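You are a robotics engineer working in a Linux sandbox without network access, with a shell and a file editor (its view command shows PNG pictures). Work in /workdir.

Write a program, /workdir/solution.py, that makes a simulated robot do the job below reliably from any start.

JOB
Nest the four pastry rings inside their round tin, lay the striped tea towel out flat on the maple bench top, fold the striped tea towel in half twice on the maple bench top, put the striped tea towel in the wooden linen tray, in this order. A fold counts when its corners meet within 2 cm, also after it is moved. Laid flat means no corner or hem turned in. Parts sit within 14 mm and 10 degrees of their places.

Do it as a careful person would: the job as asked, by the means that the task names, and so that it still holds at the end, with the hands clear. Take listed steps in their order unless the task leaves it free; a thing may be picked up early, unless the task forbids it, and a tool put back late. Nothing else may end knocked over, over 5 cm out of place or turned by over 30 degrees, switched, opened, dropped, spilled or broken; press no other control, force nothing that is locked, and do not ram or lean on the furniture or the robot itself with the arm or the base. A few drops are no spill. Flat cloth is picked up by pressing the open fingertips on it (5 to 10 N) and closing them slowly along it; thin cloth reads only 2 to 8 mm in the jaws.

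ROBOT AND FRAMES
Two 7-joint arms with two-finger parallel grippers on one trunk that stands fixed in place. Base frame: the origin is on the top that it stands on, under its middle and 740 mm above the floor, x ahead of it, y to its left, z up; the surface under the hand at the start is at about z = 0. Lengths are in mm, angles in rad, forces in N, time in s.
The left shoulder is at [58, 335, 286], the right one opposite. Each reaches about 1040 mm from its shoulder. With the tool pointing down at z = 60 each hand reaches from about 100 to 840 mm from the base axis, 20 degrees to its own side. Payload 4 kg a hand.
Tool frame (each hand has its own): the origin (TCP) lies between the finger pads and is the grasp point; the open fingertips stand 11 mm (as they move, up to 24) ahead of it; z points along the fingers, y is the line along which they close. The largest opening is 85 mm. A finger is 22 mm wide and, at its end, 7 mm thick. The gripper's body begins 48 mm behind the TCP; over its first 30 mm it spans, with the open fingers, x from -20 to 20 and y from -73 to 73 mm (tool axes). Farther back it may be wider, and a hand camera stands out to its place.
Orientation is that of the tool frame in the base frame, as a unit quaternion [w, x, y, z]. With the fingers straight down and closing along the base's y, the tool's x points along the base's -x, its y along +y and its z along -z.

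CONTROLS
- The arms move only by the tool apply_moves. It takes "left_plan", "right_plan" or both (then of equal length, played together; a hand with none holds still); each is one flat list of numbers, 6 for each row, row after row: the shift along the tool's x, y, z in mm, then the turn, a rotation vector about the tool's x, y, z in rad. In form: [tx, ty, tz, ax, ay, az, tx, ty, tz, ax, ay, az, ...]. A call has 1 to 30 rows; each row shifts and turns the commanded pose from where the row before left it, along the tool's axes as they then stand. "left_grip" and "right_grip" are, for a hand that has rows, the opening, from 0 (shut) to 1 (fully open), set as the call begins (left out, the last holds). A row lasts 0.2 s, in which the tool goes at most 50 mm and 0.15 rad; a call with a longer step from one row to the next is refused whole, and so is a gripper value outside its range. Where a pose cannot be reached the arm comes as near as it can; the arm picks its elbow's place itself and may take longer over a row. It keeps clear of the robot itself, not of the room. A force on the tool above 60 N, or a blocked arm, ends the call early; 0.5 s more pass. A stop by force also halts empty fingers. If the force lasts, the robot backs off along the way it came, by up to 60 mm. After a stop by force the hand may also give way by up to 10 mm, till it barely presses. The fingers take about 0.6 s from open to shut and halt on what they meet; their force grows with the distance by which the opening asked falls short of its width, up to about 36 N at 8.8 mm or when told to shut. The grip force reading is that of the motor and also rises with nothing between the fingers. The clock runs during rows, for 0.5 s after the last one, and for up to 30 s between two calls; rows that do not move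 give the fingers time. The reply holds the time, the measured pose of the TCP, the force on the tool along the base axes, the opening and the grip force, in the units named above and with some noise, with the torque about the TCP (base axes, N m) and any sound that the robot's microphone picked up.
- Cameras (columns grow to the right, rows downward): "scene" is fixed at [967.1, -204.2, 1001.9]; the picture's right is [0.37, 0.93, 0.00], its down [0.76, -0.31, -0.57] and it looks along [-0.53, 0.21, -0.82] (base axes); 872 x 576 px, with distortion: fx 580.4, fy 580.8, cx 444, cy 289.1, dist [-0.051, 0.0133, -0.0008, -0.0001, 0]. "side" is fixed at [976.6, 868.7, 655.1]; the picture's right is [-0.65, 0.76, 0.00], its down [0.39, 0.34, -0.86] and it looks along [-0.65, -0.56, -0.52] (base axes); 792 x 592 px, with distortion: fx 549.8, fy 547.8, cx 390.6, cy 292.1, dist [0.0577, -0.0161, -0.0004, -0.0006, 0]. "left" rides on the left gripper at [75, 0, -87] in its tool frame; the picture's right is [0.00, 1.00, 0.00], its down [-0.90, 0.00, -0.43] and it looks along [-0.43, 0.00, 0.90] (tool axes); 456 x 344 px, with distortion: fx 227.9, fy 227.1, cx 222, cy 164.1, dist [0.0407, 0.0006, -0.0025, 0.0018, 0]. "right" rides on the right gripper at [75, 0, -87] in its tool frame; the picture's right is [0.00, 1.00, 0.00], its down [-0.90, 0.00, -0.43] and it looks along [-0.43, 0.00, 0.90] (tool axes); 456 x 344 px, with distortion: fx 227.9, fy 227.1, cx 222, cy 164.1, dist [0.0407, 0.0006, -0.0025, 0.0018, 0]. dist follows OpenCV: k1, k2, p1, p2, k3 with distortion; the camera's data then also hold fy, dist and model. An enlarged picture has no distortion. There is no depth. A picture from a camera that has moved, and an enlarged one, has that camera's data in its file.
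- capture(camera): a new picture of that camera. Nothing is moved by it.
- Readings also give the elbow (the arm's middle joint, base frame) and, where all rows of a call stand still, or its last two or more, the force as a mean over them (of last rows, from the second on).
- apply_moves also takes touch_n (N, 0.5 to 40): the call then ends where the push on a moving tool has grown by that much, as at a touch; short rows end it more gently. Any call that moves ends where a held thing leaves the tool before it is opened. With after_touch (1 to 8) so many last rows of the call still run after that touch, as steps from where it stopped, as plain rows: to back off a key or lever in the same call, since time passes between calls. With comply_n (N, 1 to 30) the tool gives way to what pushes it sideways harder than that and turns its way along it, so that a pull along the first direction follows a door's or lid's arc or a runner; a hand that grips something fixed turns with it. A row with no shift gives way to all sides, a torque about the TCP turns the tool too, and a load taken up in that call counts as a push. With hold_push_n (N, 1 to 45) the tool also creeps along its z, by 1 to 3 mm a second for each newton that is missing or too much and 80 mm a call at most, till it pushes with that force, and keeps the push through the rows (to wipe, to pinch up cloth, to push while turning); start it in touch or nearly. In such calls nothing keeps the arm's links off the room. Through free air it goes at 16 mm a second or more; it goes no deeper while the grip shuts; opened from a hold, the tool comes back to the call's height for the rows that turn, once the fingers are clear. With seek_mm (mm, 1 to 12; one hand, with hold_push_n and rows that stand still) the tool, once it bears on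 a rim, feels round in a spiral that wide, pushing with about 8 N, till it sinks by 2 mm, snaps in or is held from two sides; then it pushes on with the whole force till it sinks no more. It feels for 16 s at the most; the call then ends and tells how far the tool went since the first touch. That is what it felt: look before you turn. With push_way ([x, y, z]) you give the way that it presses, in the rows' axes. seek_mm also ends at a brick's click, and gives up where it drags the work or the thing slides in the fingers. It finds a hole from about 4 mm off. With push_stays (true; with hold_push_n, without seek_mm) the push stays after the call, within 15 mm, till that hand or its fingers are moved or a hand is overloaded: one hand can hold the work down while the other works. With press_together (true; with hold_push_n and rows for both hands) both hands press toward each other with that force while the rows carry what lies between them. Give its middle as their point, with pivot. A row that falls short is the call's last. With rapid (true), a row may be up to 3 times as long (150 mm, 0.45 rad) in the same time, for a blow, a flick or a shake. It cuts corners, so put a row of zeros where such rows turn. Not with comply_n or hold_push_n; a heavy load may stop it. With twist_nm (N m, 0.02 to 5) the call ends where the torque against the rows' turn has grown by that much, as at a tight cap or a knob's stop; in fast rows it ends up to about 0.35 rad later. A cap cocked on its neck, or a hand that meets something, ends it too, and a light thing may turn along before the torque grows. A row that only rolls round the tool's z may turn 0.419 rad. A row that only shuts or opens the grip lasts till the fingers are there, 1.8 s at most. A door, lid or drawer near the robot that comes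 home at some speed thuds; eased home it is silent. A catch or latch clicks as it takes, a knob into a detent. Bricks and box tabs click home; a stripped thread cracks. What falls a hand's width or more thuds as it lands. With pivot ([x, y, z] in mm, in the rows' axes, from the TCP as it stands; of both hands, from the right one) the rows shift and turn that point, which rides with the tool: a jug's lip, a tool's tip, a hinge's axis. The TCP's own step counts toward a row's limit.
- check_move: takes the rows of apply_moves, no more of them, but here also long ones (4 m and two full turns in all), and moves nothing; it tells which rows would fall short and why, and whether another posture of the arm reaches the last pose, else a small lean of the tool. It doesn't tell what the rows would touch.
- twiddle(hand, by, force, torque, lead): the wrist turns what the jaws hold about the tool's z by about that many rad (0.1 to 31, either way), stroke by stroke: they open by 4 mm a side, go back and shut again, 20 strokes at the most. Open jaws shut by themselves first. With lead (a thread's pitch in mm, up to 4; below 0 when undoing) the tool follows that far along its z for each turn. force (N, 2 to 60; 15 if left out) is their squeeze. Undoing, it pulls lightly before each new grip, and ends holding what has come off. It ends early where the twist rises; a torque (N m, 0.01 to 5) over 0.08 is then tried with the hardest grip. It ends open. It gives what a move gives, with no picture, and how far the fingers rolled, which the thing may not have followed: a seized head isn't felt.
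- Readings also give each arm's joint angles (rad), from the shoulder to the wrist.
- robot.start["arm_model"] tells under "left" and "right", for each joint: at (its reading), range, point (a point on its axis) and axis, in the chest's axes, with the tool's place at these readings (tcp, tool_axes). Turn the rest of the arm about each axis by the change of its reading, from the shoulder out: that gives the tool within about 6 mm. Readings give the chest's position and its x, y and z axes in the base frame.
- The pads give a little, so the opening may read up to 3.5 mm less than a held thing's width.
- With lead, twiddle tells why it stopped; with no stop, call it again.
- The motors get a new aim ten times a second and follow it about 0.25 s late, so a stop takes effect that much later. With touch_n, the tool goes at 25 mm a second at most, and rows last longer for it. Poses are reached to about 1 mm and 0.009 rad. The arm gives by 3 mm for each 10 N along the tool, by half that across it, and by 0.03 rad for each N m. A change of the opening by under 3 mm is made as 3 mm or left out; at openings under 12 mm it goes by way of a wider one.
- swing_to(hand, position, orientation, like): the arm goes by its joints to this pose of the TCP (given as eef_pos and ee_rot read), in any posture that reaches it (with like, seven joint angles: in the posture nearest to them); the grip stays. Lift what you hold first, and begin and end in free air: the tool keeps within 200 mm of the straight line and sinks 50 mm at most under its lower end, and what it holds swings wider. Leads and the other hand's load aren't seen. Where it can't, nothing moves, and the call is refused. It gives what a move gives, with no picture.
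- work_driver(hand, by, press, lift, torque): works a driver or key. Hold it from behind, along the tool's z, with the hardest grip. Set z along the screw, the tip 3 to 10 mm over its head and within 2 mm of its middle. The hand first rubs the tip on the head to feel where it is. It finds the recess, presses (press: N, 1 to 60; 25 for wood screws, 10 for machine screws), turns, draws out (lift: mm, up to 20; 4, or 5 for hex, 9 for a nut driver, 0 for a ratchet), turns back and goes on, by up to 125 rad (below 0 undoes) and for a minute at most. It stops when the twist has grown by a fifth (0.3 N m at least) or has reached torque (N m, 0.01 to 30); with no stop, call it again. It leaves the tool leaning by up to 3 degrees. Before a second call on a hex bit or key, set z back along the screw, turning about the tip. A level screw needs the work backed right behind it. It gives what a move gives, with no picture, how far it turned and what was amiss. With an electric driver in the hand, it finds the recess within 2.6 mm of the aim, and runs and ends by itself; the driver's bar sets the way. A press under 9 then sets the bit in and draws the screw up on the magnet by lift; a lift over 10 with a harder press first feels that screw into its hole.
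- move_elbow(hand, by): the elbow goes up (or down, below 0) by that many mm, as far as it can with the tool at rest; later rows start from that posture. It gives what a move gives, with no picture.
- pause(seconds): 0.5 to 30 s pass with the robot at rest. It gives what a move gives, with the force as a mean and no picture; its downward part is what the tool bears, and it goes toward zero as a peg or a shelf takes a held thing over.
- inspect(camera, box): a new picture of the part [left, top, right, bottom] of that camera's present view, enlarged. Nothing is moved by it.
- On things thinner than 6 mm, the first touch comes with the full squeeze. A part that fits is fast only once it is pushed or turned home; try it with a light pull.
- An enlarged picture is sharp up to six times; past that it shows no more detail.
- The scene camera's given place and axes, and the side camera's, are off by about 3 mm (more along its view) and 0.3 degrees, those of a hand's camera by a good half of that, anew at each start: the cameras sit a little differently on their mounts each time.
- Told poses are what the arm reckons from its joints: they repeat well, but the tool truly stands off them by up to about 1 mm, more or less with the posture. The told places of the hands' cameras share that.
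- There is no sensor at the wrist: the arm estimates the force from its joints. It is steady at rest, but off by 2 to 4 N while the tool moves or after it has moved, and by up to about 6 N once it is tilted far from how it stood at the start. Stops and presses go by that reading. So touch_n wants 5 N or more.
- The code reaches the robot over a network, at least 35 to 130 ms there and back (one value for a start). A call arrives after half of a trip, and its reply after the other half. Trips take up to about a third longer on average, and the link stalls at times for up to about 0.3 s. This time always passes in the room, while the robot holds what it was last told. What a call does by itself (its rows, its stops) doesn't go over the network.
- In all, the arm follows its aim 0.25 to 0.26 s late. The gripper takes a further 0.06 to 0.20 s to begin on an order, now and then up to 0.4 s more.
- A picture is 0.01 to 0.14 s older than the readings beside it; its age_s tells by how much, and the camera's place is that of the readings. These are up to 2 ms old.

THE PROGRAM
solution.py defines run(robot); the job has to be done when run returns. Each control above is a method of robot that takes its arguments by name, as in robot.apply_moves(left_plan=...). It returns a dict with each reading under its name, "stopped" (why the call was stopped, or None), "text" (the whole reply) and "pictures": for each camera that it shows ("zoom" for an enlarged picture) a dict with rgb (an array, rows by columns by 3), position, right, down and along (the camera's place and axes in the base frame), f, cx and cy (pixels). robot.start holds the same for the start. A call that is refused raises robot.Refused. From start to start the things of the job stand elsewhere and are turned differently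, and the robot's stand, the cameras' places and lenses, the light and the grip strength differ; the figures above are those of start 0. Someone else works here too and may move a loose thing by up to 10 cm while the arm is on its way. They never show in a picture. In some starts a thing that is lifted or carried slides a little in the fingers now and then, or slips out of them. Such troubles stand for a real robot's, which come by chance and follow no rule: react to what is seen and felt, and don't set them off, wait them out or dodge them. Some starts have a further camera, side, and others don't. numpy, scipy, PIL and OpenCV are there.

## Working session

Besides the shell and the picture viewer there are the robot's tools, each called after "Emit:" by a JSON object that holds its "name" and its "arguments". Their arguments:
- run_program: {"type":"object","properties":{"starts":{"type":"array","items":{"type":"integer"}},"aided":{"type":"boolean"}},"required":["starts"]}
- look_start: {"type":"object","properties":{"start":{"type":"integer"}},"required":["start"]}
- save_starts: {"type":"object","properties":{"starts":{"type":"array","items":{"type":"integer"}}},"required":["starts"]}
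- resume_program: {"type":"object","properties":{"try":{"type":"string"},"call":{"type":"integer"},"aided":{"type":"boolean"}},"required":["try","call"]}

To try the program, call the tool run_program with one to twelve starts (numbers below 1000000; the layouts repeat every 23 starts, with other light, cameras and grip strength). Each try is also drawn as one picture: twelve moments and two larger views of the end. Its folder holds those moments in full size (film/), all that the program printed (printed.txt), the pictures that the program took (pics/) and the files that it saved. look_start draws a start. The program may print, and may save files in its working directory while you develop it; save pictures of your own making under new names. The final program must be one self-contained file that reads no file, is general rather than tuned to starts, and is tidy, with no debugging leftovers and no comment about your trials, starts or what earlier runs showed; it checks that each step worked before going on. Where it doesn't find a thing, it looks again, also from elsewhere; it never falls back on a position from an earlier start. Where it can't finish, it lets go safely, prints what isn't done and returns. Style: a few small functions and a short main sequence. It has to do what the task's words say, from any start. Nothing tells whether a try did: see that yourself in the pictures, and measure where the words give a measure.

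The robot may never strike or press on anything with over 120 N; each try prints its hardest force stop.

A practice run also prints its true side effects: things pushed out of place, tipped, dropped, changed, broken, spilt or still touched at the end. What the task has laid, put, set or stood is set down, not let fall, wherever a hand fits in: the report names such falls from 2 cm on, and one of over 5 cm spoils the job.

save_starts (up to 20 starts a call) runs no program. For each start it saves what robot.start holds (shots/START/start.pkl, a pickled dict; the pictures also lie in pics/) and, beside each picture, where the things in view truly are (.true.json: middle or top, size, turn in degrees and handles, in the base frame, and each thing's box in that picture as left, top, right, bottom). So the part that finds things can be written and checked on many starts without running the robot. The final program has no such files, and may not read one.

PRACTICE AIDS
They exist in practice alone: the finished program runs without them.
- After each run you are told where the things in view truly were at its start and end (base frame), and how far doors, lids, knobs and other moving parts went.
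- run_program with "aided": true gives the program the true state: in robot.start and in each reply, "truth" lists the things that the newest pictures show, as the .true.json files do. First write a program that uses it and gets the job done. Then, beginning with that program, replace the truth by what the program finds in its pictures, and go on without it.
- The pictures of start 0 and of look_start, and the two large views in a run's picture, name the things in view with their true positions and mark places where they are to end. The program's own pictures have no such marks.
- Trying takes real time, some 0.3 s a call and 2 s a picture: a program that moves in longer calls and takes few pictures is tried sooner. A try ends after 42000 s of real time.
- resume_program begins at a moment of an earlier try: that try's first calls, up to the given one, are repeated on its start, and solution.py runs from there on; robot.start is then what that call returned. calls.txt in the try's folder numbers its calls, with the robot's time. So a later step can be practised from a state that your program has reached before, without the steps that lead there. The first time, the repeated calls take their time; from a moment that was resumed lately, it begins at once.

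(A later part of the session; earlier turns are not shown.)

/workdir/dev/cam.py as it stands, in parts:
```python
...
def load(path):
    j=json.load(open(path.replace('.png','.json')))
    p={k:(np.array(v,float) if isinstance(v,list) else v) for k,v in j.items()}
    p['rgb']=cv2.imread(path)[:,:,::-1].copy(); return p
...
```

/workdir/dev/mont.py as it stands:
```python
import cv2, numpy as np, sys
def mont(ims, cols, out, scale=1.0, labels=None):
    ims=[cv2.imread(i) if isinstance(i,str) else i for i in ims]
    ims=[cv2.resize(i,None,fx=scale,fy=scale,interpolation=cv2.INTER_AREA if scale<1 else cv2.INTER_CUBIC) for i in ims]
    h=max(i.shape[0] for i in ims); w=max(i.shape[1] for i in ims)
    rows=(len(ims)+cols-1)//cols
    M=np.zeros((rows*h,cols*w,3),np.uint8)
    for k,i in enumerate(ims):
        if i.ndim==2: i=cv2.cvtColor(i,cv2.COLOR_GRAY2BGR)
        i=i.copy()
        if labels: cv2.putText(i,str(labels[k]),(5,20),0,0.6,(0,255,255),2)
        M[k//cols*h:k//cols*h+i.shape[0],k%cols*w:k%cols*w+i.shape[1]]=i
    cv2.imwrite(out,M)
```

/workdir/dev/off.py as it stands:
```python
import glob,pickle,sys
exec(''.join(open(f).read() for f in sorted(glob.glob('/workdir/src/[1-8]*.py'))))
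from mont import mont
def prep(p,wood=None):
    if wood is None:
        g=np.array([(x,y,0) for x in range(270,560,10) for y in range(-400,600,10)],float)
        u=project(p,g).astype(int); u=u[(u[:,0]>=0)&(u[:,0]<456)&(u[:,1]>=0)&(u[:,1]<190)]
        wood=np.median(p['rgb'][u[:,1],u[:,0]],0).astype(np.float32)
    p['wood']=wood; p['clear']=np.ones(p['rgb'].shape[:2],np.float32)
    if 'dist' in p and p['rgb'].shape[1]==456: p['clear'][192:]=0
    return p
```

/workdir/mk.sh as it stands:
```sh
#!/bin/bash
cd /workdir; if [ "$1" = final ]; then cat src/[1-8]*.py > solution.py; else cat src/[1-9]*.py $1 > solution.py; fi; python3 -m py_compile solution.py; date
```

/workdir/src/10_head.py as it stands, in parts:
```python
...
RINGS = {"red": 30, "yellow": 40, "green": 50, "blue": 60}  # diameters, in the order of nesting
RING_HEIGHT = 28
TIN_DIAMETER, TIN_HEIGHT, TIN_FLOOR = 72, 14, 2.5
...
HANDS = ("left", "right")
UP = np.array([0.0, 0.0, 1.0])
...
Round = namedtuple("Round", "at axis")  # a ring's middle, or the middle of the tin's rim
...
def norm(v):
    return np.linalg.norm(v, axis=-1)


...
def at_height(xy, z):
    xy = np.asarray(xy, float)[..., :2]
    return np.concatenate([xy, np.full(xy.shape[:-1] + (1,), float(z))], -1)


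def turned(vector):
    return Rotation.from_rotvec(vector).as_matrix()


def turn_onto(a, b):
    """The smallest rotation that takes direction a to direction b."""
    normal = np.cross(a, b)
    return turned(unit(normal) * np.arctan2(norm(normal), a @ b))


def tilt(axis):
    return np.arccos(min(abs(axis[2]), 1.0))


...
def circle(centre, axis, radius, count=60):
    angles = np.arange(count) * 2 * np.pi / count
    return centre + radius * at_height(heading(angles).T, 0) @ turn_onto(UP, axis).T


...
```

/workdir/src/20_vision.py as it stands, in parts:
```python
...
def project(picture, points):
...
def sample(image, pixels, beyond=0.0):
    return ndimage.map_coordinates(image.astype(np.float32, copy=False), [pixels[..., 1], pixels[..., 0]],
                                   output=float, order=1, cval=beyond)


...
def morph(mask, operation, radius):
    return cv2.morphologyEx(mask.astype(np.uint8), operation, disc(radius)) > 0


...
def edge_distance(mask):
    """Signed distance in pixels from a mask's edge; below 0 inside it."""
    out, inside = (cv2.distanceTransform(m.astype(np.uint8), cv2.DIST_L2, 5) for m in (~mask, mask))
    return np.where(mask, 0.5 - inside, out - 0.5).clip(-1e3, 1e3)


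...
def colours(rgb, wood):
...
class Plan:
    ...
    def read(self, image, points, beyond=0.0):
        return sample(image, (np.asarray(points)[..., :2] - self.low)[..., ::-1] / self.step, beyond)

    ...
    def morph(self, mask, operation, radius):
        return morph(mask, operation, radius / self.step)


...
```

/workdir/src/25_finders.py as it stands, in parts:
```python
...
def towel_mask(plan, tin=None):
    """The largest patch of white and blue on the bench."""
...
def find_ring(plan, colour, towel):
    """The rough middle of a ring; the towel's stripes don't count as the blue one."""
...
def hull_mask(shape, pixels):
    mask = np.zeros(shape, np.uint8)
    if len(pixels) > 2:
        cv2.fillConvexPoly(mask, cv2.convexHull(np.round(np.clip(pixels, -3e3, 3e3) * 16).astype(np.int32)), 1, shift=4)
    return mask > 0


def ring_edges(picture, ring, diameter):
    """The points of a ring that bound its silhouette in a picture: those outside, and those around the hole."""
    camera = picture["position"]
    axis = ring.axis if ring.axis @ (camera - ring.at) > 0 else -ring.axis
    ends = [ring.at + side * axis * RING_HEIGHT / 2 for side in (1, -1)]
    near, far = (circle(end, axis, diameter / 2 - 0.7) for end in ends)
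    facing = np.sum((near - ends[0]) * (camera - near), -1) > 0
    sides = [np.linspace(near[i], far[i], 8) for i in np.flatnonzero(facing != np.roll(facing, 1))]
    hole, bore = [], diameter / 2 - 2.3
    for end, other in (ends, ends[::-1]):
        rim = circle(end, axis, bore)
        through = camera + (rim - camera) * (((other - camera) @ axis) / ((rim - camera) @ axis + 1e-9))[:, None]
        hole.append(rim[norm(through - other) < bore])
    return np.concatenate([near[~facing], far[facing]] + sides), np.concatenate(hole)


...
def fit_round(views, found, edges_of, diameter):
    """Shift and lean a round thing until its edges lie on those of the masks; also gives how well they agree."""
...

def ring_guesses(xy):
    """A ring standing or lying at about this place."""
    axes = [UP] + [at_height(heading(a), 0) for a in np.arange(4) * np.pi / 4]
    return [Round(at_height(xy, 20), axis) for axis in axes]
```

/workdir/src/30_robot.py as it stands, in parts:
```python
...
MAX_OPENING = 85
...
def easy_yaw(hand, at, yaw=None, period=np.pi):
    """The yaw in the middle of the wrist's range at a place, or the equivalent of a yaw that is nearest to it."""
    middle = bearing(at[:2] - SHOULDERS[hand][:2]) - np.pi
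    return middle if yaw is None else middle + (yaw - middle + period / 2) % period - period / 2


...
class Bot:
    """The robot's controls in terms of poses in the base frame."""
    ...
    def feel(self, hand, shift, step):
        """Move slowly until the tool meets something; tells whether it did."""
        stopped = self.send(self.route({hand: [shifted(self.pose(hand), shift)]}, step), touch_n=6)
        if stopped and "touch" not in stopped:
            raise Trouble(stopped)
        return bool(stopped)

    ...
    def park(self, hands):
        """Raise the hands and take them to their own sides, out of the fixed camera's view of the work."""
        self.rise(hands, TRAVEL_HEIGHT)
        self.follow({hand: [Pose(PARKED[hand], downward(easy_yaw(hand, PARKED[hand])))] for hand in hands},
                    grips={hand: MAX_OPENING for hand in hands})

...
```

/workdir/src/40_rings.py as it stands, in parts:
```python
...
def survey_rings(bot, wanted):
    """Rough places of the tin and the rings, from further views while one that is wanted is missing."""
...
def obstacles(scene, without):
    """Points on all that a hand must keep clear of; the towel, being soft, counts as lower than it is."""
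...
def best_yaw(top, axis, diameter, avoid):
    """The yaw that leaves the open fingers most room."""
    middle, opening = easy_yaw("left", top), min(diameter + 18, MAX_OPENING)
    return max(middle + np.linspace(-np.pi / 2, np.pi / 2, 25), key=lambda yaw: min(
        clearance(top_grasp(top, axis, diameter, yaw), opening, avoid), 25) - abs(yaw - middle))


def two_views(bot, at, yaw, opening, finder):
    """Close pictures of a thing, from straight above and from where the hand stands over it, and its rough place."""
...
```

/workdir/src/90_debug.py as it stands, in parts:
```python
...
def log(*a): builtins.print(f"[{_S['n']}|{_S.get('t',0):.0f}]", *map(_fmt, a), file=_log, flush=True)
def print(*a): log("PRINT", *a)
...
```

```bash
cd /workdir; for i in 0 7 15; do echo == $i; cut -c1-230 runs/009_start$i/log.txt | head -42 | grep -v '^ *File\|^ *\(try\|~\|\^\)'; done; echo; cut -c1-200 runs/009_start14/log.txt | head -64
```

```text
== 0
[1|6]    mv l[300, 640, 329] F[1, 1, -1] w85.3/0.1 r[300, -440, 401] F[0, 1, 1] w85.3/0.1 25
[1|6] > survey_rings  red
[2|6]    mv l[300, 641, 331] F[0, 1, 0] w85.3/0.1 1
[4|6] < survey_rings [[477.5, 578.0],{red:[381.0, 541.6],yellow:[317.8, 446.7],green:[505.2, 440.8],blue:[415.2, 377.0]},arr(1537, 2),Rect([374.0, 476.0] 6.0 [270, 190])]
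[5|10]    mv l[425, 547, 118] F[0, 0, 0] w85.3/0.0 7
[8|11]    mv l[480, 574, 121] F[0, 0, 0] w85.3/0.1 3
[9|11] < fit_tin R([480.2, 574.1, 24.3] t0) TRUE [[479.00,573.00,17.00],0]
[10|12]    mv l[424, 542, 120] F[1, 0, 0] w85.3/0.0 3
[11|12] < fit_tin R([480.0, 573.3, 25.2] t5) TRUE [[479.00,573.00,17.00],0]
[11|12] < ring_in_tin None TRUE [[385.00,536.00,24.00],0]
[11|12] < nested_count 0
[12|14]    mv l[333, 506, 120] F[0, 0, 0] w48.3/0.0 4
[14|16]    mv l[386, 536, 120] F[-2, 0, 0] w48.3/0.2 3
[15|16] < fit_ring R([384.4, 537.1, 19.6] t87) TRUE [[385.00,536.00,24.00],0]
[15|16] > stand_up  [[480.2, 574.1],{red:[383.7, 537.7],yellow:[320.5, 442.7],green:[508.0, 436.8],blue:[418.0, 373.1]},arr(1537, 2),Rect([377.0, 472.0] 6.0 [270, 190])] red R([384.4, 537.1, 19.6] t87)
[16|16]     check_move every row is in reach
[17|19]    mv l[393, 545, 121] F[-1, -1, -1] w48.3/0.0 6
[18|20]    mv l[402, 551, 52] F[0, -1, 1] w48.3/0.1 3
[19|21]    mv l[394, 545, 37] F[0, 0, 0] w48.3/0.1 4
[20|23]    mv l[394, 545, 37] F[0, 0, 0] w29.7/21.3 1
[21|24]    mv l[393, 545, 81] F[1, 0, -3] w29.7/21.2 2
[22|29]    mv l[369, 542, 45] F[0, 0, 0] w29.7/21.2 19
[22|29] > set_down  10 30
[23|30]    mv l[368, 541, 38] F[1, 2, 0] w29.7/21.4 2
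[24|31]    mv l[368, 541, 38] F[0, 1, 2] w29.7/21.3 6 stopped in row 3 (left hand): the force on the tool changed by as much as was asked; the commanded pose now lies on the row's line, as far along as the tool got
[24|31] !  set_down stopped in row 3 (left hand): the force on the tool changed by as much as was asked; the commanded pose now lies on the row's line, as far along as the tool got
[24|31] !  stand_up stopped in row 3 (left hand): the force on the tool changed by as much as was asked; the commanded pose now lies on the row's line, as far along as the tool got
[24|31] PRINT Trying again: stopped in row 3 (left hand): the force on the tool changed by as much as was asked; the commanded pose now lies on the row's line, as far along as the tool got
[24|31] > let_go 
[25|32]    mv l[368, 541, 38] F[0, 1, 1] w29.7/20.7 13 stopped in row 2 (left hand): the force on the tool changed by as much as was asked; the commanded pose now lies on the row's line, as far along as the tool got
[25|32] !  let_go stopped in row 2 (left hand): the force on the tool changed by as much as was asked; the commanded pose now lies on the row's line, as far along as the tool got
[25|32] Traceback (most recent call last):
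    count = next_ring_step(bot, count)
    stand_up(bot, scene, colour, ring)
    if not set_down(bot, 10, diameter):
== 7
[1|6]    mv l[300, 641, 329] F[0, 2, -1] w85.3/0.0 r[300, -441, 401] F[-1, 1, 2] w85.3/0.0 25
[1|6] > survey_rings  red
[2|6]    mv l[300, 639, 330] F[0, 1, 1] w85.3/0.1 1
[4|6] < survey_rings [[506.0, 347.0],{red:[467.0, 525.5],yellow:[442.2, 198.5],green:[376.2, 488.0],blue:[379.5, 400.1]},arr(53, 2),Rect([408.0, 402.0] 0.0 [270, 190])]
[5|10]    mv l[447, 344, 120] F[2, 1, 0] w85.3/0.0 10
[8|11]    mv l[501, 342, 120] F[0, 1, 2] w85.3/0.1 3
[9|11] < fit_tin R([502.2, 343.0, 24.0] t1) TRUE [[503.00,343.00,17.00],0]
[10|12]    mv l[437, 341, 120] F[1, 1, 0] w85.3/0.0 3
[11|12] < fit_tin R([502.2, 343.5, 24.5] t5) TRUE [[503.00,343.00,17.00],0]
[11|12] < ring_in_tin None TRUE [[461.00,523.00,15.00],90]
[11|12] < nested_count 0
[12|14]    mv l[408, 496, 121] F[0, 0, -1] w48.3/0.0 5
[14|16]    mv l[462, 523, 120] F[1, 0, 1] w48.3/0.1 3
[15|16] < fit_ring R([460.7, 523.0, 14.2] t87) TRUE [[461.00,523.00,15.00],90]
[15|16] > stand_up  [[502.2, 343.0],{red:[463.2, 521.5],yellow:[438.4, 194.5],green:[372.4, 484.0],blue:[375.6, 396.2]},arr(53, 2),Rect([404.0, 398.0] 0.0 [270, 190])] red R([460.7, 523.0, 14.2] t87)
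[16|16]     check_move every row is in reach
[17|19]    mv l[461, 534, 120] F[0, 0, -2] w48.3/0.0 12
[18|20]    mv l[461, 547, 48] F[-1, 0, -1] w48.3/0.0 3
[19|22]    mv l[461, 533, 31] F[0, 2, -1] w48.3/0.1 5
[20|24]    mv l[461, 534, 31] F[0, 2, -1] w29.2/23.6 1
[21|24]    mv l[460, 534, 76] F[1, 2, 0] w29.2/23.7 2
[22|30]    mv l[489, 535, 35] F[-1, 1, 0] w29.2/23.1 23
[22|30] > set_down  10 30
[23|31]    mv l[489, 535, 28] F[-2, 2, 1] w29.2/23.5 2
[24|33]    mv l[489, 535, 25] F[0, 2, 2] w29.2/23.7 6 stopped in row 6 (left hand): the force on the tool changed by as much as was asked; the commanded pose now lies on the row's line, as far along as the tool got
[24|33] !  set_down stopped in row 6 (left hand): the force on the tool changed by as much as was asked; the commanded pose now lies on the row's line, as far along as the tool got
[24|33] !  stand_up stopped in row 6 (left hand): the force on the tool changed by as much as was asked; the commanded pose now lies on the row's line, as far along as the tool got
[24|33] PRINT Trying again: stopped in row 6 (left hand): the force on the tool changed by as much as was asked; the commanded pose now lies on the row's line, as far along as the tool got
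[24|33] > let_go 
[25|34]    mv l[489, 535, 25] F[0, 2, 1] w29.2/23.4 9 stopped in row 3 (left hand): the force on the tool changed by as much as was asked; the commanded pose now lies on the row's line, as far along as the tool got
[25|34] !  let_go stopped in row 3 (left hand): the force on the tool changed by as much as was asked; the commanded pose now lies on the row's line, as far along as the tool got
[25|34] Traceback (most recent call last):
    count = next_ring_step(bot, count)
    stand_up(bot, scene, colour, ring)
    if not set_down(bot, 10, diameter):
== 15
[1|6]    mv l[300, 640, 329] F[0, -1, 1] w85.1/0.1 r[299, -440, 399] F[2, -1, 0] w85.1/0.0 25
[1|6] > survey_rings  red
[2|6]    mv l[300, 639, 330] F[-1, 0, 1] w85.1/0.1 1
[4|6] < survey_rings [[528.5, 504.5],{red:[398.4, 452.6],yellow:[333.5, 374.0],green:[313.6, 453.3],blue:[347.5, 236.0]},arr(74, 2),Rect([410.0, 400.0] 0.0 [270, 190])]
[5|9]    mv l[473, 484, 120] F[0, 0, 2] w85.1/0.2 8
[8|11]    mv l[528, 499, 120] F[0, -1, -1] w85.1/0.0 3
[9|11] < fit_tin R([527.5, 500.0, 24.4] t16) TRUE [[525.00,498.00,16.00],16]
[9|11] > level_tin  [[527.5, 500.0],{red:[397.4, 448.1],yellow:[332.5, 369.5],green:[312.6, 448.8],blue:[346.6, 231.5]},arr(74, 2),Rect([409.0, 396.0] 0.0 [270, 190])] R([527.5, 500.0, 24.4] t16)
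[10|13]    mv l[495, 450, 121] F[1, 1, 0] w85.1/0.0 6
[12|14]    mv l[526, 500, 120] F[-1, -2, 1] w85.1/0.1 3
[13|14] < fit_tin R([527.4, 500.8, 24.8] t16) TRUE [[525.00,498.00,16.00],16]
[14|15]    mv l[528, 508, 51] F[1, 0, 3] w85.1/0.1 3
[15|17]    mv l[528, 502, 33] F[-1, 1, 3] w85.1/0.0 4
[16|18]    mv l[528, 504, 33] F[-1, 0, 4] w71.0/18.5 1
[17|19]    mv l[527, 503, 48] F[1, 0, 1] w71.0/18.4 1
[18|20]    mv l[518, 467, 42] F[1, 1, 1] w71.0/18.7 2
[18|20] > set_down  10 72
[19|21]    mv l[518, 466, 36] F[-1, -1, 4] w71.0/18.8 2
[20|23]    mv l[518, 467, 34] F[-1, 0, 2] w71.0/18.0 7 stopped in row 6 (left hand): the force on the tool changed by as much as was asked; the commanded pose now lies on the row's line, as far along as the tool got
[20|23] !  set_down stopped in row 6 (left hand): the force on the tool changed by as much as was asked; the commanded pose now lies on the row's line, as far along as the tool got
[20|23] !  level_tin stopped in row 6 (left hand): the force on the tool changed by as much as was asked; the commanded pose now lies on the row's line, as far along as the tool got
[20|23] PRINT Trying again: stopped in row 6 (left hand): the force on the tool changed by as much as was asked; the commanded pose now lies on the row's line, as far along as the tool got
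[20|23] > let_go 
[21|24]    mv l[519, 467, 34] F[0, 1, 2] w71.0/19.2 12 stopped in row 3 (left hand): the force on the tool changed by as much as was asked; the commanded pose now lies on the row's line, as far along as the tool got
[21|24] !  let_go stopped in row 3 (left hand): the force on the tool changed by as much as was asked; the commanded pose now lies on the row's line, as far along as the tool got
[21|24] Traceback (most recent call last):
    count = next_ring_step(bot, count)
    level_tin(bot, scene, tin)
    if not set_down(bot, 10, TIN_DIAMETER):
    bot.feel("left", (goal - 4 - bot.pose("left").at[2]) * UP, 1.2)

[1|6]    mv l[300, 640, 329] F[1, -1, -1] w85.2/0.0 r[300, -440, 400] F[-1, 1, -1] w85.2/0.1 25
[1|6] > survey_rings  red
[2|6]    mv l[300, 640, 330] F[0, -1, 0] w85.2/0.0 1
[4|6] < survey_rings [[497.0, 479.0],{red:[277.6, 527.4],yellow:[322.8, 461.5],green:[306.6, 599.7],blue:[336.5, 298.2]},arr(1953, 2),Rect([386.0, 500.0] 2.0 [270, 190])]
[5|9]    mv l[439, 458, 120] F[-1, 0, -1] w85.2/0.1 8
[8|11]    mv l[505, 476, 120] F[-1, -1, 0] w85.2/0.1 3
[9|11] < fit_tin R([503.8, 475.9, 21.5] t0) TRUE [[504.00,477.00,17.00],0]
[10|12]    mv l[443, 455, 121] F[0, 0, -1] w85.2/0.1 3
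[11|12] < fit_tin R([503.7, 475.6, 21.8] t5) TRUE [[504.00,477.00,17.00],0]
[11|12] < ring_in_tin None TRUE [[288.00,527.00,24.00],0]
[11|12] < nested_count 0
[12|15]    mv l[280, 465, 120] F[2, 0, 0] w48.4/0.0 10
[14|16]    mv l[290, 524, 120] F[-1, 0, 0] w48.4/0.0 3
[15|16] < fit_ring R([289.5, 525.7, 22.4] t1) TRUE [[288.00,527.00,24.00],0]
[15|16] > nest_ring  red R([289.3, 525.6, 22.4] t0) -1.64 R([503.8, 475.9, 21.5] t0)
[16|18]    mv l[289, 525, 68] F[1, 0, -1] w48.4/0.0 2
[17|19]    mv l[290, 526, 48] F[0, -1, -1] w48.4/0.1 5
[18|21]    mv l[290, 526, 48] F[-1, 0, -1] w29.6/20.1 1
[19|22]    mv l[290, 525, 87] F[-1, 1, -2] w29.6/20.6 2
[20|25]    mv l[443, 456, 85] F[0, 0, -1] w29.6/20.4 10
[21|25] < fit_tin R([504.3, 475.7, 21.8] t6) TRUE [[504.00,477.00,17.00],0]
[22|25] < fit_ring R([442.6, 454.7, 57.6] t1) TRUE [[444.00,456.00,61.00],0]
[23|26]    mv l[505, 478, 85] F[-2, 0, -2] w29.6/19.8 5
[24|26] < fit_ring R([503.6, 476.9, 57.4] t1) TRUE [[505.00,478.00,61.00],0]
[25|28]    mv l[506, 476, 84] F[-2, -2, 0] w29.6/20.5 3
[26|28] < fit_ring R([504.2, 474.9, 56.8] t1) TRUE [[506.00,476.00,61.00],0]
[26|28] > set_down  33 30
[27|30]    mv l[505, 476, 54] F[-1, -1, 1] w29.6/20.5 8
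[28|32]    mv l[506, 476, 51] F[-2, -2, 6] w29.6/20.5 6
[29|33]    mv l[505, 476, 51] F[0, -1, -1] w40.0/0.0 1
[30|34]    mv l[505, 476, 114] F[-1, -1, 0] w40.0/0.0 3
[30|34] < set_down True
[31|36]    mv l[443, 456, 120] F[-1, 1, -1] w40.0/0.2 3
[32|36] < fit_tin R([504.2, 474.0, 22.0] t14) TRUE [[504.00,477.00,17.00],0]
[32|36] < ring_in_tin R([505.3, 475.6, 24.0] t0) TRUE [[506.00,476.00,27.00],0]
[32|36] < ring_in_tin None TRUE [[332.00,461.00,24.00],0]
[32|36] < nested_count 1
[32|36] > survey_rings  yellow
[33|37]    mv l[443, 456, 120] F[-1, 1, -1] w40.0/0.2 1
[34|39]    mv l[302, 641, 329] F[-1, -1, 0] w85.2/0.2 7
[35|39] < survey_rings [[495.5, 480.5],{red:[493.7, 480.8],yellow:[322.6, 461.2],green:[306.6, 599.7],blue:[336.9, 299.0]},arr(1951, 2),Rect([386.0, 500.0] 2.0 [270, 190])]
[36|43]    mv l[440, 462, 121] F[-1, -1, -1] w85.2/0.0 8
[38|44]    mv l[503, 475, 120] F[-2, -1, 0] w85.2/0.1 3
[39|44] < fit_tin R([503.1, 475.4, 21.8] t4) TRUE [[504.00,477.00,17.00],0]
[40|45]    mv l[442, 455, 120] F[-1, 0, 0] w85.2/0.0 3
[41|45] < fit_tin R([503.7, 473.8, 21.6] t14) TRUE [[504.00,477.00,17.00],0]
[41|45] < ring_in_tin R([505.2, 475.5, 24.3] t0) TRUE [[506.00,476.00,27.00],0]
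[41|45] < ring_in_tin None TRUE [[332.00,461.00,24.00],0]
[41|45] < nested_count 1
[42|47]    mv l[275, 431, 120] F[0, 0, -2] w58.4/0.1 5
[44|48]    mv l[332, 459, 120] F[-3, -1, 0] w58.4/0.1 3
[45|48] < fit_ring R([330.2, 458.5, 17.7] t63) TRUE [[332.00,461.00,24.00],0]
[45|48] > stand_up  [[503.1, 475.4],{red:[501.3, 475.7],yellow:[330.2, 456.1],green:[314.3, 594.6],blue:[344.5, 293.9]},arr(1951, 2),Rect([394.0, 495.0] 2.0 [270, 190])] yellow R([330.2, 458.5, 17.7] 
[46|48]     check_move left hand would fall short: row 2, 3, 4, 5, 6 (row 2: joint 4 at its end (1 is at the shoulder); short by 6.0 mm and 0.07 rad; no clear posture reaches the last pose from here)
[47|48]     check_move left hand would fall short: row 3, 4, 5, 6 (row 3: joint 4 at its end (1 is at the shoulder); short by 17.0 mm and 0.209 rad; no clear posture reaches the last pose from here; i
[48|48]     check_move left hand would fall short: row 2, 3, 4, 5, 6 (row 2: joint 4 at its end (1 is at the shoulder); short by 3.0 mm and 0.035 rad; no clear posture reaches the last pose from here;
[49|48]     check_move left hand would fall short: row 4, 5, 6 (row 4: joint 4 at its end (1 is at the shoulder); short by 16.0 mm and 0.227 rad; another posture of the arm reaches the last pose)
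[50|48]     check_move every row is in reach
[51|55]    mv l[327, 456, 121] F[-1, 0, -2] w58.4/0.1 26 left hand out of reach, approached as far as the arm can: row 15 (row 15: joint 4 at its end (1 is at the shoulder); short by 3.0 mm and 0.07 r
[52|56]    mv l[328, 458, 121] F[0, -1, -1] w58.4/0.0 13 left hand out of reach, approached as far as the arm can: row 1 (row 1: joint 4 at its end (1 is at the shoulder); short by 5.0 mm and 0.087 ra
[52|56] !  stand_up the left hand did not get to its goal
[52|56] PRINT Trying again: the left hand did not get to its goal
[52|56] > let_go 
[53|57]    mv l[328, 457, 121] F[0, -1, -1] w70.4/0.1 1
```

```bash
cd /workdir; ls runs/009_start0/*.pkl; cat > dev/s3.py <<'E'
import sys,json; sys.path.insert(0,'/workdir/dev')
from off import *
def L(run,n):
    p=pickle.load(open(f'/workdir/runs/{run}/p{n:03d}.pkl','rb')); p['clear']=p['clear'].astype(np.float32); return p
ims=[]
for run,ns,c in (('009_start0',(13,15),'red'),('009_start14',(43,45),'yellow'),('009_start14',(13,15),'red')):
    ps=[L(run,n) for n in ns]
    t=[o for o in ps[-1]['truth'] if c+' pastry' in o['name'] and 'centre' in o][0]
    views=[(p,colours(p['rgb'],p['wood'])[c]) for p in ps]
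    for g in ring_guesses(np.array(t['centre'][:2])+[2,1]):
        r,a=fit_round(views,g,ring_edges,RINGS[c]); print(np.round(r.at,1),np.round(np.degrees(tilt(r.axis))),round(a,2))
    for p,m in views:
        im=p['rgb'][...,::-1].copy(); ims.append(im.copy()); im[m]=(255,0,255); im[p['clear']<0.5]//=2; ims.append(im)
mont(ims,4,'/workdir/v/a.png')
E
python3 dev/s3.py
```

```text
runs/009_start0/p004.pkl
runs/009_start0/p007.pkl
runs/009_start0/p009.pkl
runs/009_start0/p011.pkl
runs/009_start0/p013.pkl
runs/009_start0/p015.pkl
[385.7 537.3  24.2] 1.0 0.38
[384.1 537.2  19.2] 87.0 0.71
[384.2 537.2  19.3] 87.0 0.72
[381.4 535.    9.6] 83.0 0.66
[382.  533.8   9.4] 79.0 0.66
[332.5 459.9  21.5] 7.0 0.44
[330.2 458.   17.2] 63.0 0.65
[329.9 458.4  17.2] 60.0 0.65
[329.1 458.6  16.4] 68.0 0.6
[329.8 457.5  16.1] 69.0 0.6
[289.5 525.7  22.6] 1.0 0.7
[289.7 521.7  12.2] 85.0 0.33
[290.4 523.2  16.4] 87.0 0.33
[289.4 524.1  17. ] 87.0 0.35
[289.1 523.1  15.5] 88.0 0.34
```

View /workdir/v/a.png

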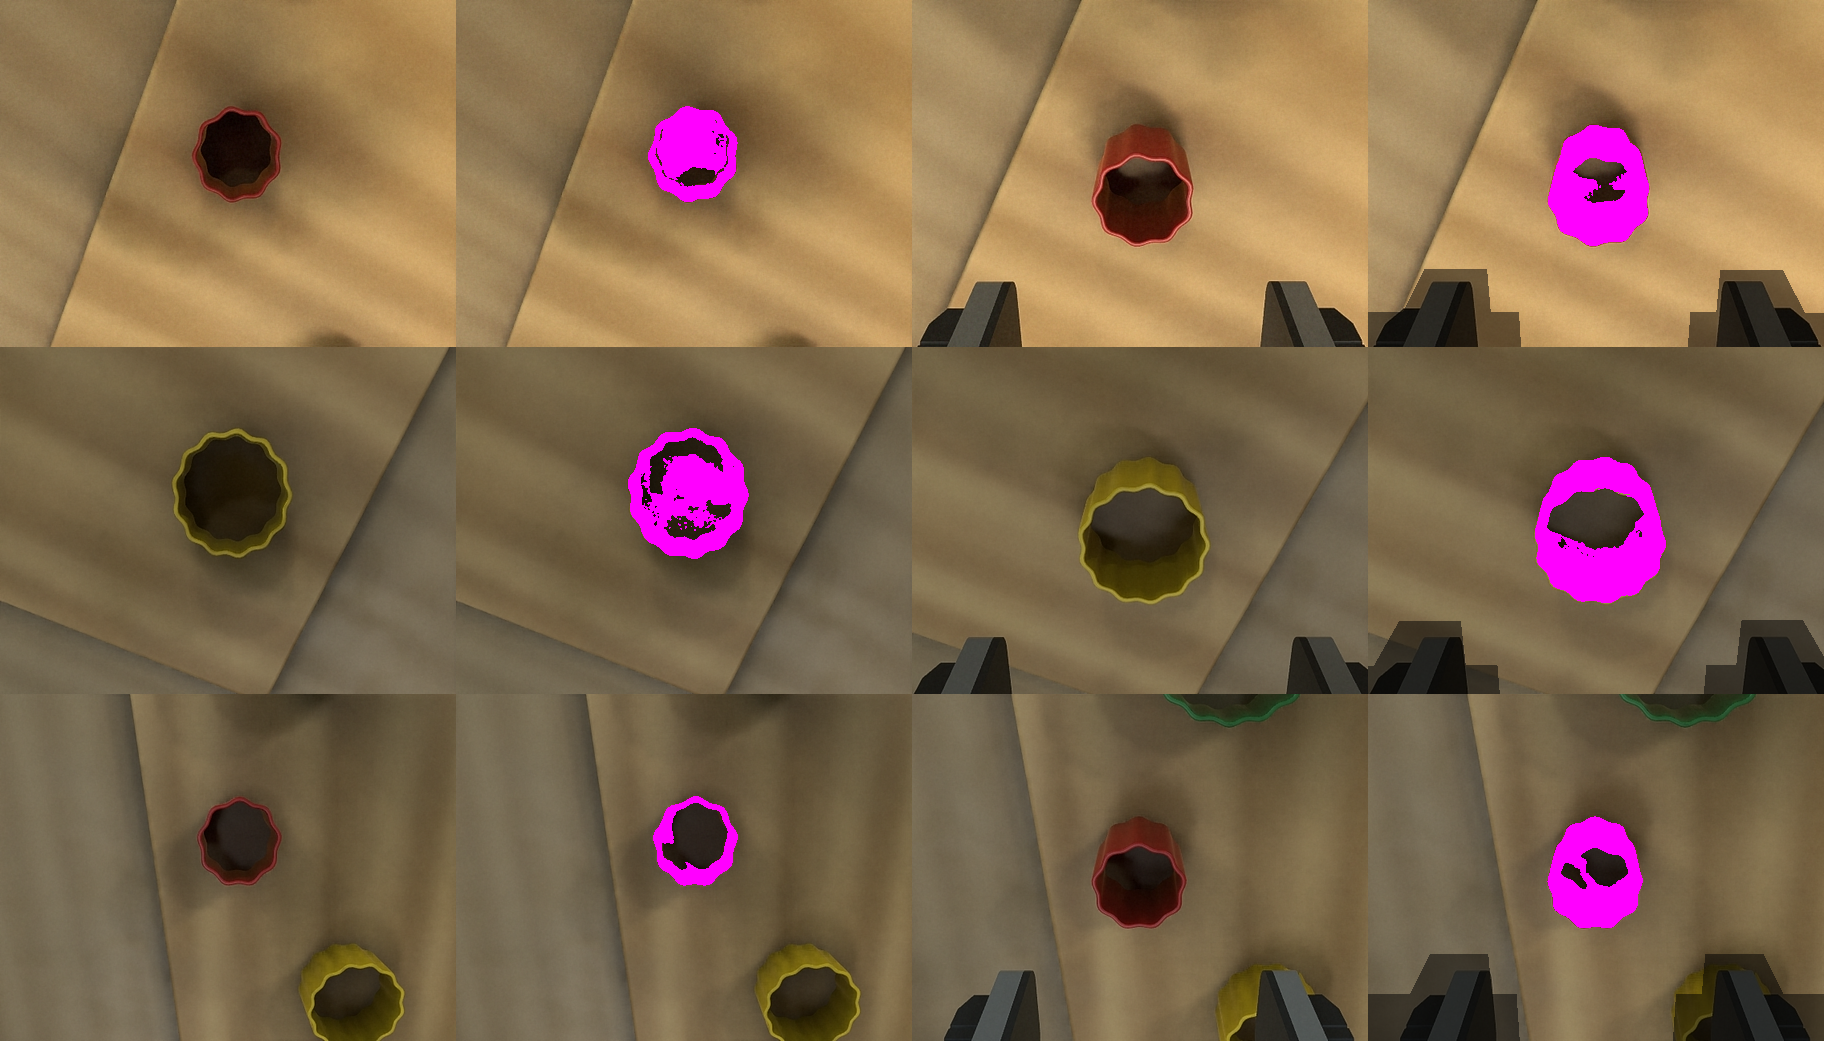

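```bash
cd /workdir; python3 - <<'E'
s=open('src/25_finders.py').read()
a=s.index('def ring_edges'); b=s.index('def ring_guesses')
s=s[:a]+'''def ring_outline(picture, ring, diameter):
    """The points of a ring that bound its silhouette in a picture."""
    camera = picture["position"]
    axis = ring.axis if ring.axis @ (camera - ring.at) > 0 else -ring.axis
    ends = [ring.at + side * axis * RING_HEIGHT / 2 for side in (1, -1)]
    near, far = (circle(end, axis, diameter / 2 - 0.3) for end in ends)
    facing = np.sum((near - ends[0]) * (camera - near), -1) > 0
    sides = [np.linspace(near[i], far[i], 8) for i in np.flatnonzero(facing != np.roll(facing, 1))]
    return np.concatenate([near[~facing], far[facing]] + sides)


def tin_outline(picture, tin, diameter):
    return circle(tin.at, tin.axis, diameter / 2 - 1.0, 90)


def outline_field(picture, mask, outline, margin):
    """The outline's points that are in view, and each pixel's distance in mm from the edge of the mask near them."""
    scale = norm(outline.mean(0) - picture["position"]) / picture["f"]
    near = edge_distance(hull_mask(mask.shape, project(picture, outline))) * scale < margin
    body = hull_mask(mask.shape, np.argwhere(morph(mask & near, cv2.MORPH_OPEN, 1))[:, ::-1])
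    return picture, outline[sample(picture["clear"], project(picture, outline)) > 0.99], edge_distance(body) * scale


def fit_round(views, found, outline_of, diameter):
    """Shift and lean a round thing until its outline lies on those of the masks; also gives the share that does."""
    for margin, softness in ((16, 5.0), (10, 2.0), (4, 0.7), (3, 0.7)):
        start, sides = found, turn_onto(UP, found.axis)[:, :2] / 20
        fields = [outline_field(picture, mask, outline_of(picture, start, diameter), margin) for picture, mask in views]

        def misses(change):
            turn = turned(sides @ change[3:])
            gaps = [sample(field, project(picture, start.at + change[:3] + (points - start.at) @ turn.T), 20.0)
                    for picture, points, field in fields]
            return np.concatenate(gaps + [change * softness * [0.05, 0.05, 0.1, 0.1, 0.1]])

        fit = least_squares(misses, np.zeros(5), loss="cauchy", f_scale=softness, max_nfev=20)
        found = Round(start.at + fit.x[:3], turned(sides @ fit.x[3:]) @ start.axis)
    agreement = np.sum(np.exp(-fit.fun[:-5] ** 2 / 2)) / max(len(fit.fun) - 5, 25)
    return Round(found.at, found.axis if found.axis[2] >= 0 else -found.axis), agreement


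def fit_ring(pictures, colour, guesses):
    views = [(picture, colours(picture["rgb"], picture["wood"])[colour]) for picture in pictures]
    fits = [fit_round(views, guess, ring_outline, RINGS[colour]) for guess in guesses]
    ring, agreement = max(fits, key=lambda fit: fit[1])
    return ring if agreement > 0.6 else None


def fit_tin(pictures, guess):
    views = [(picture, colours(picture["rgb"], picture["wood"])["thing"]) for picture in pictures]
    tin, agreement = fit_round(views, guess, tin_outline, TIN_DIAMETER)
    return tin if agreement > 0.55 else None


'''+s[b:]
open('src/25_finders.py','w').write(s)
s=open('src/30_robot.py').read()
s=s.replace('"touch" not in stopped','"as much as was asked" not in stopped')
open('src/30_robot.py','w').write(s)
E
cat > dev/x_collect.py <<'E'

def _run(robot):
    bot = Bot(robot); bot.park(HANDS)
    scene = survey_rings(bot, 'blue')
    D = {}
    D['tin'] = two_views(bot, scene.tin, easy_yaw('left', scene.tin), MAX_OPENING, find_tin)
    for colour in RINGS:
        try:
            yaw = best_yaw(at_height(scene.rings[colour], 34), UP, RINGS[colour], obstacles(scene, colour))
            D[colour] = two_views(bot, scene.rings[colour], yaw, RINGS[colour] + 18, lambda plan: find_ring(plan, colour, towel_mask(plan)))
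            D[colour + '_true'] = [o for o in _S['truth'] if colour + ' pastry' in o['name'] and 'centre' in o]
        except Exception as e: log('ERR', colour, str(e))
    pickle.dump(D, open('data.pkl', 'wb'))
E
./mk.sh dev/x_collect.py; python3 dev/s3.py 2>&1 | tail -3; sed -i 's/ring_edges/ring_outline/' dev/s3.py; python3 dev/s3.py
```

```text
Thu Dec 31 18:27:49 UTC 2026
    r,a=fit_round(views,g,ring_edges,RINGS[c]); print(np.round(r.at,1),np.round(np.degrees(tilt(r.axis))),round(a,2))
                          ^^^^^^^^^^
NameError: name 'ring_edges' is not defined. Did you mean: 'ring_guesses'?
[385.  536.9  22.2] 4.0 0.96
[384.2 536.8  18.4] 86.0 0.41
[384.2 536.8  18.5] 86.0 0.41
[381.8 535.1   9.1] 84.0 0.43
[381.9 533.6   8.4] 79.0 0.47
[331.7 459.2  20.1] 2.0 0.98
[330.8 459.5  18.4] 72.0 0.52
[330.7 459.6  18.4] 72.0 0.52
[328.7 458.9  14.6] 63.0 0.53
[329.5 457.4  14.4] 68.0 0.53
[289.3 524.7  20. ] 3.0 0.97
[289.8 522.2  11.8] 85.0 0.42
[289.9 521.5  11.8] 82.0 0.4
[289.3 523.8  15.5] 87.0 0.42
[289.3 522.9  14.5] 87.0 0.37
```

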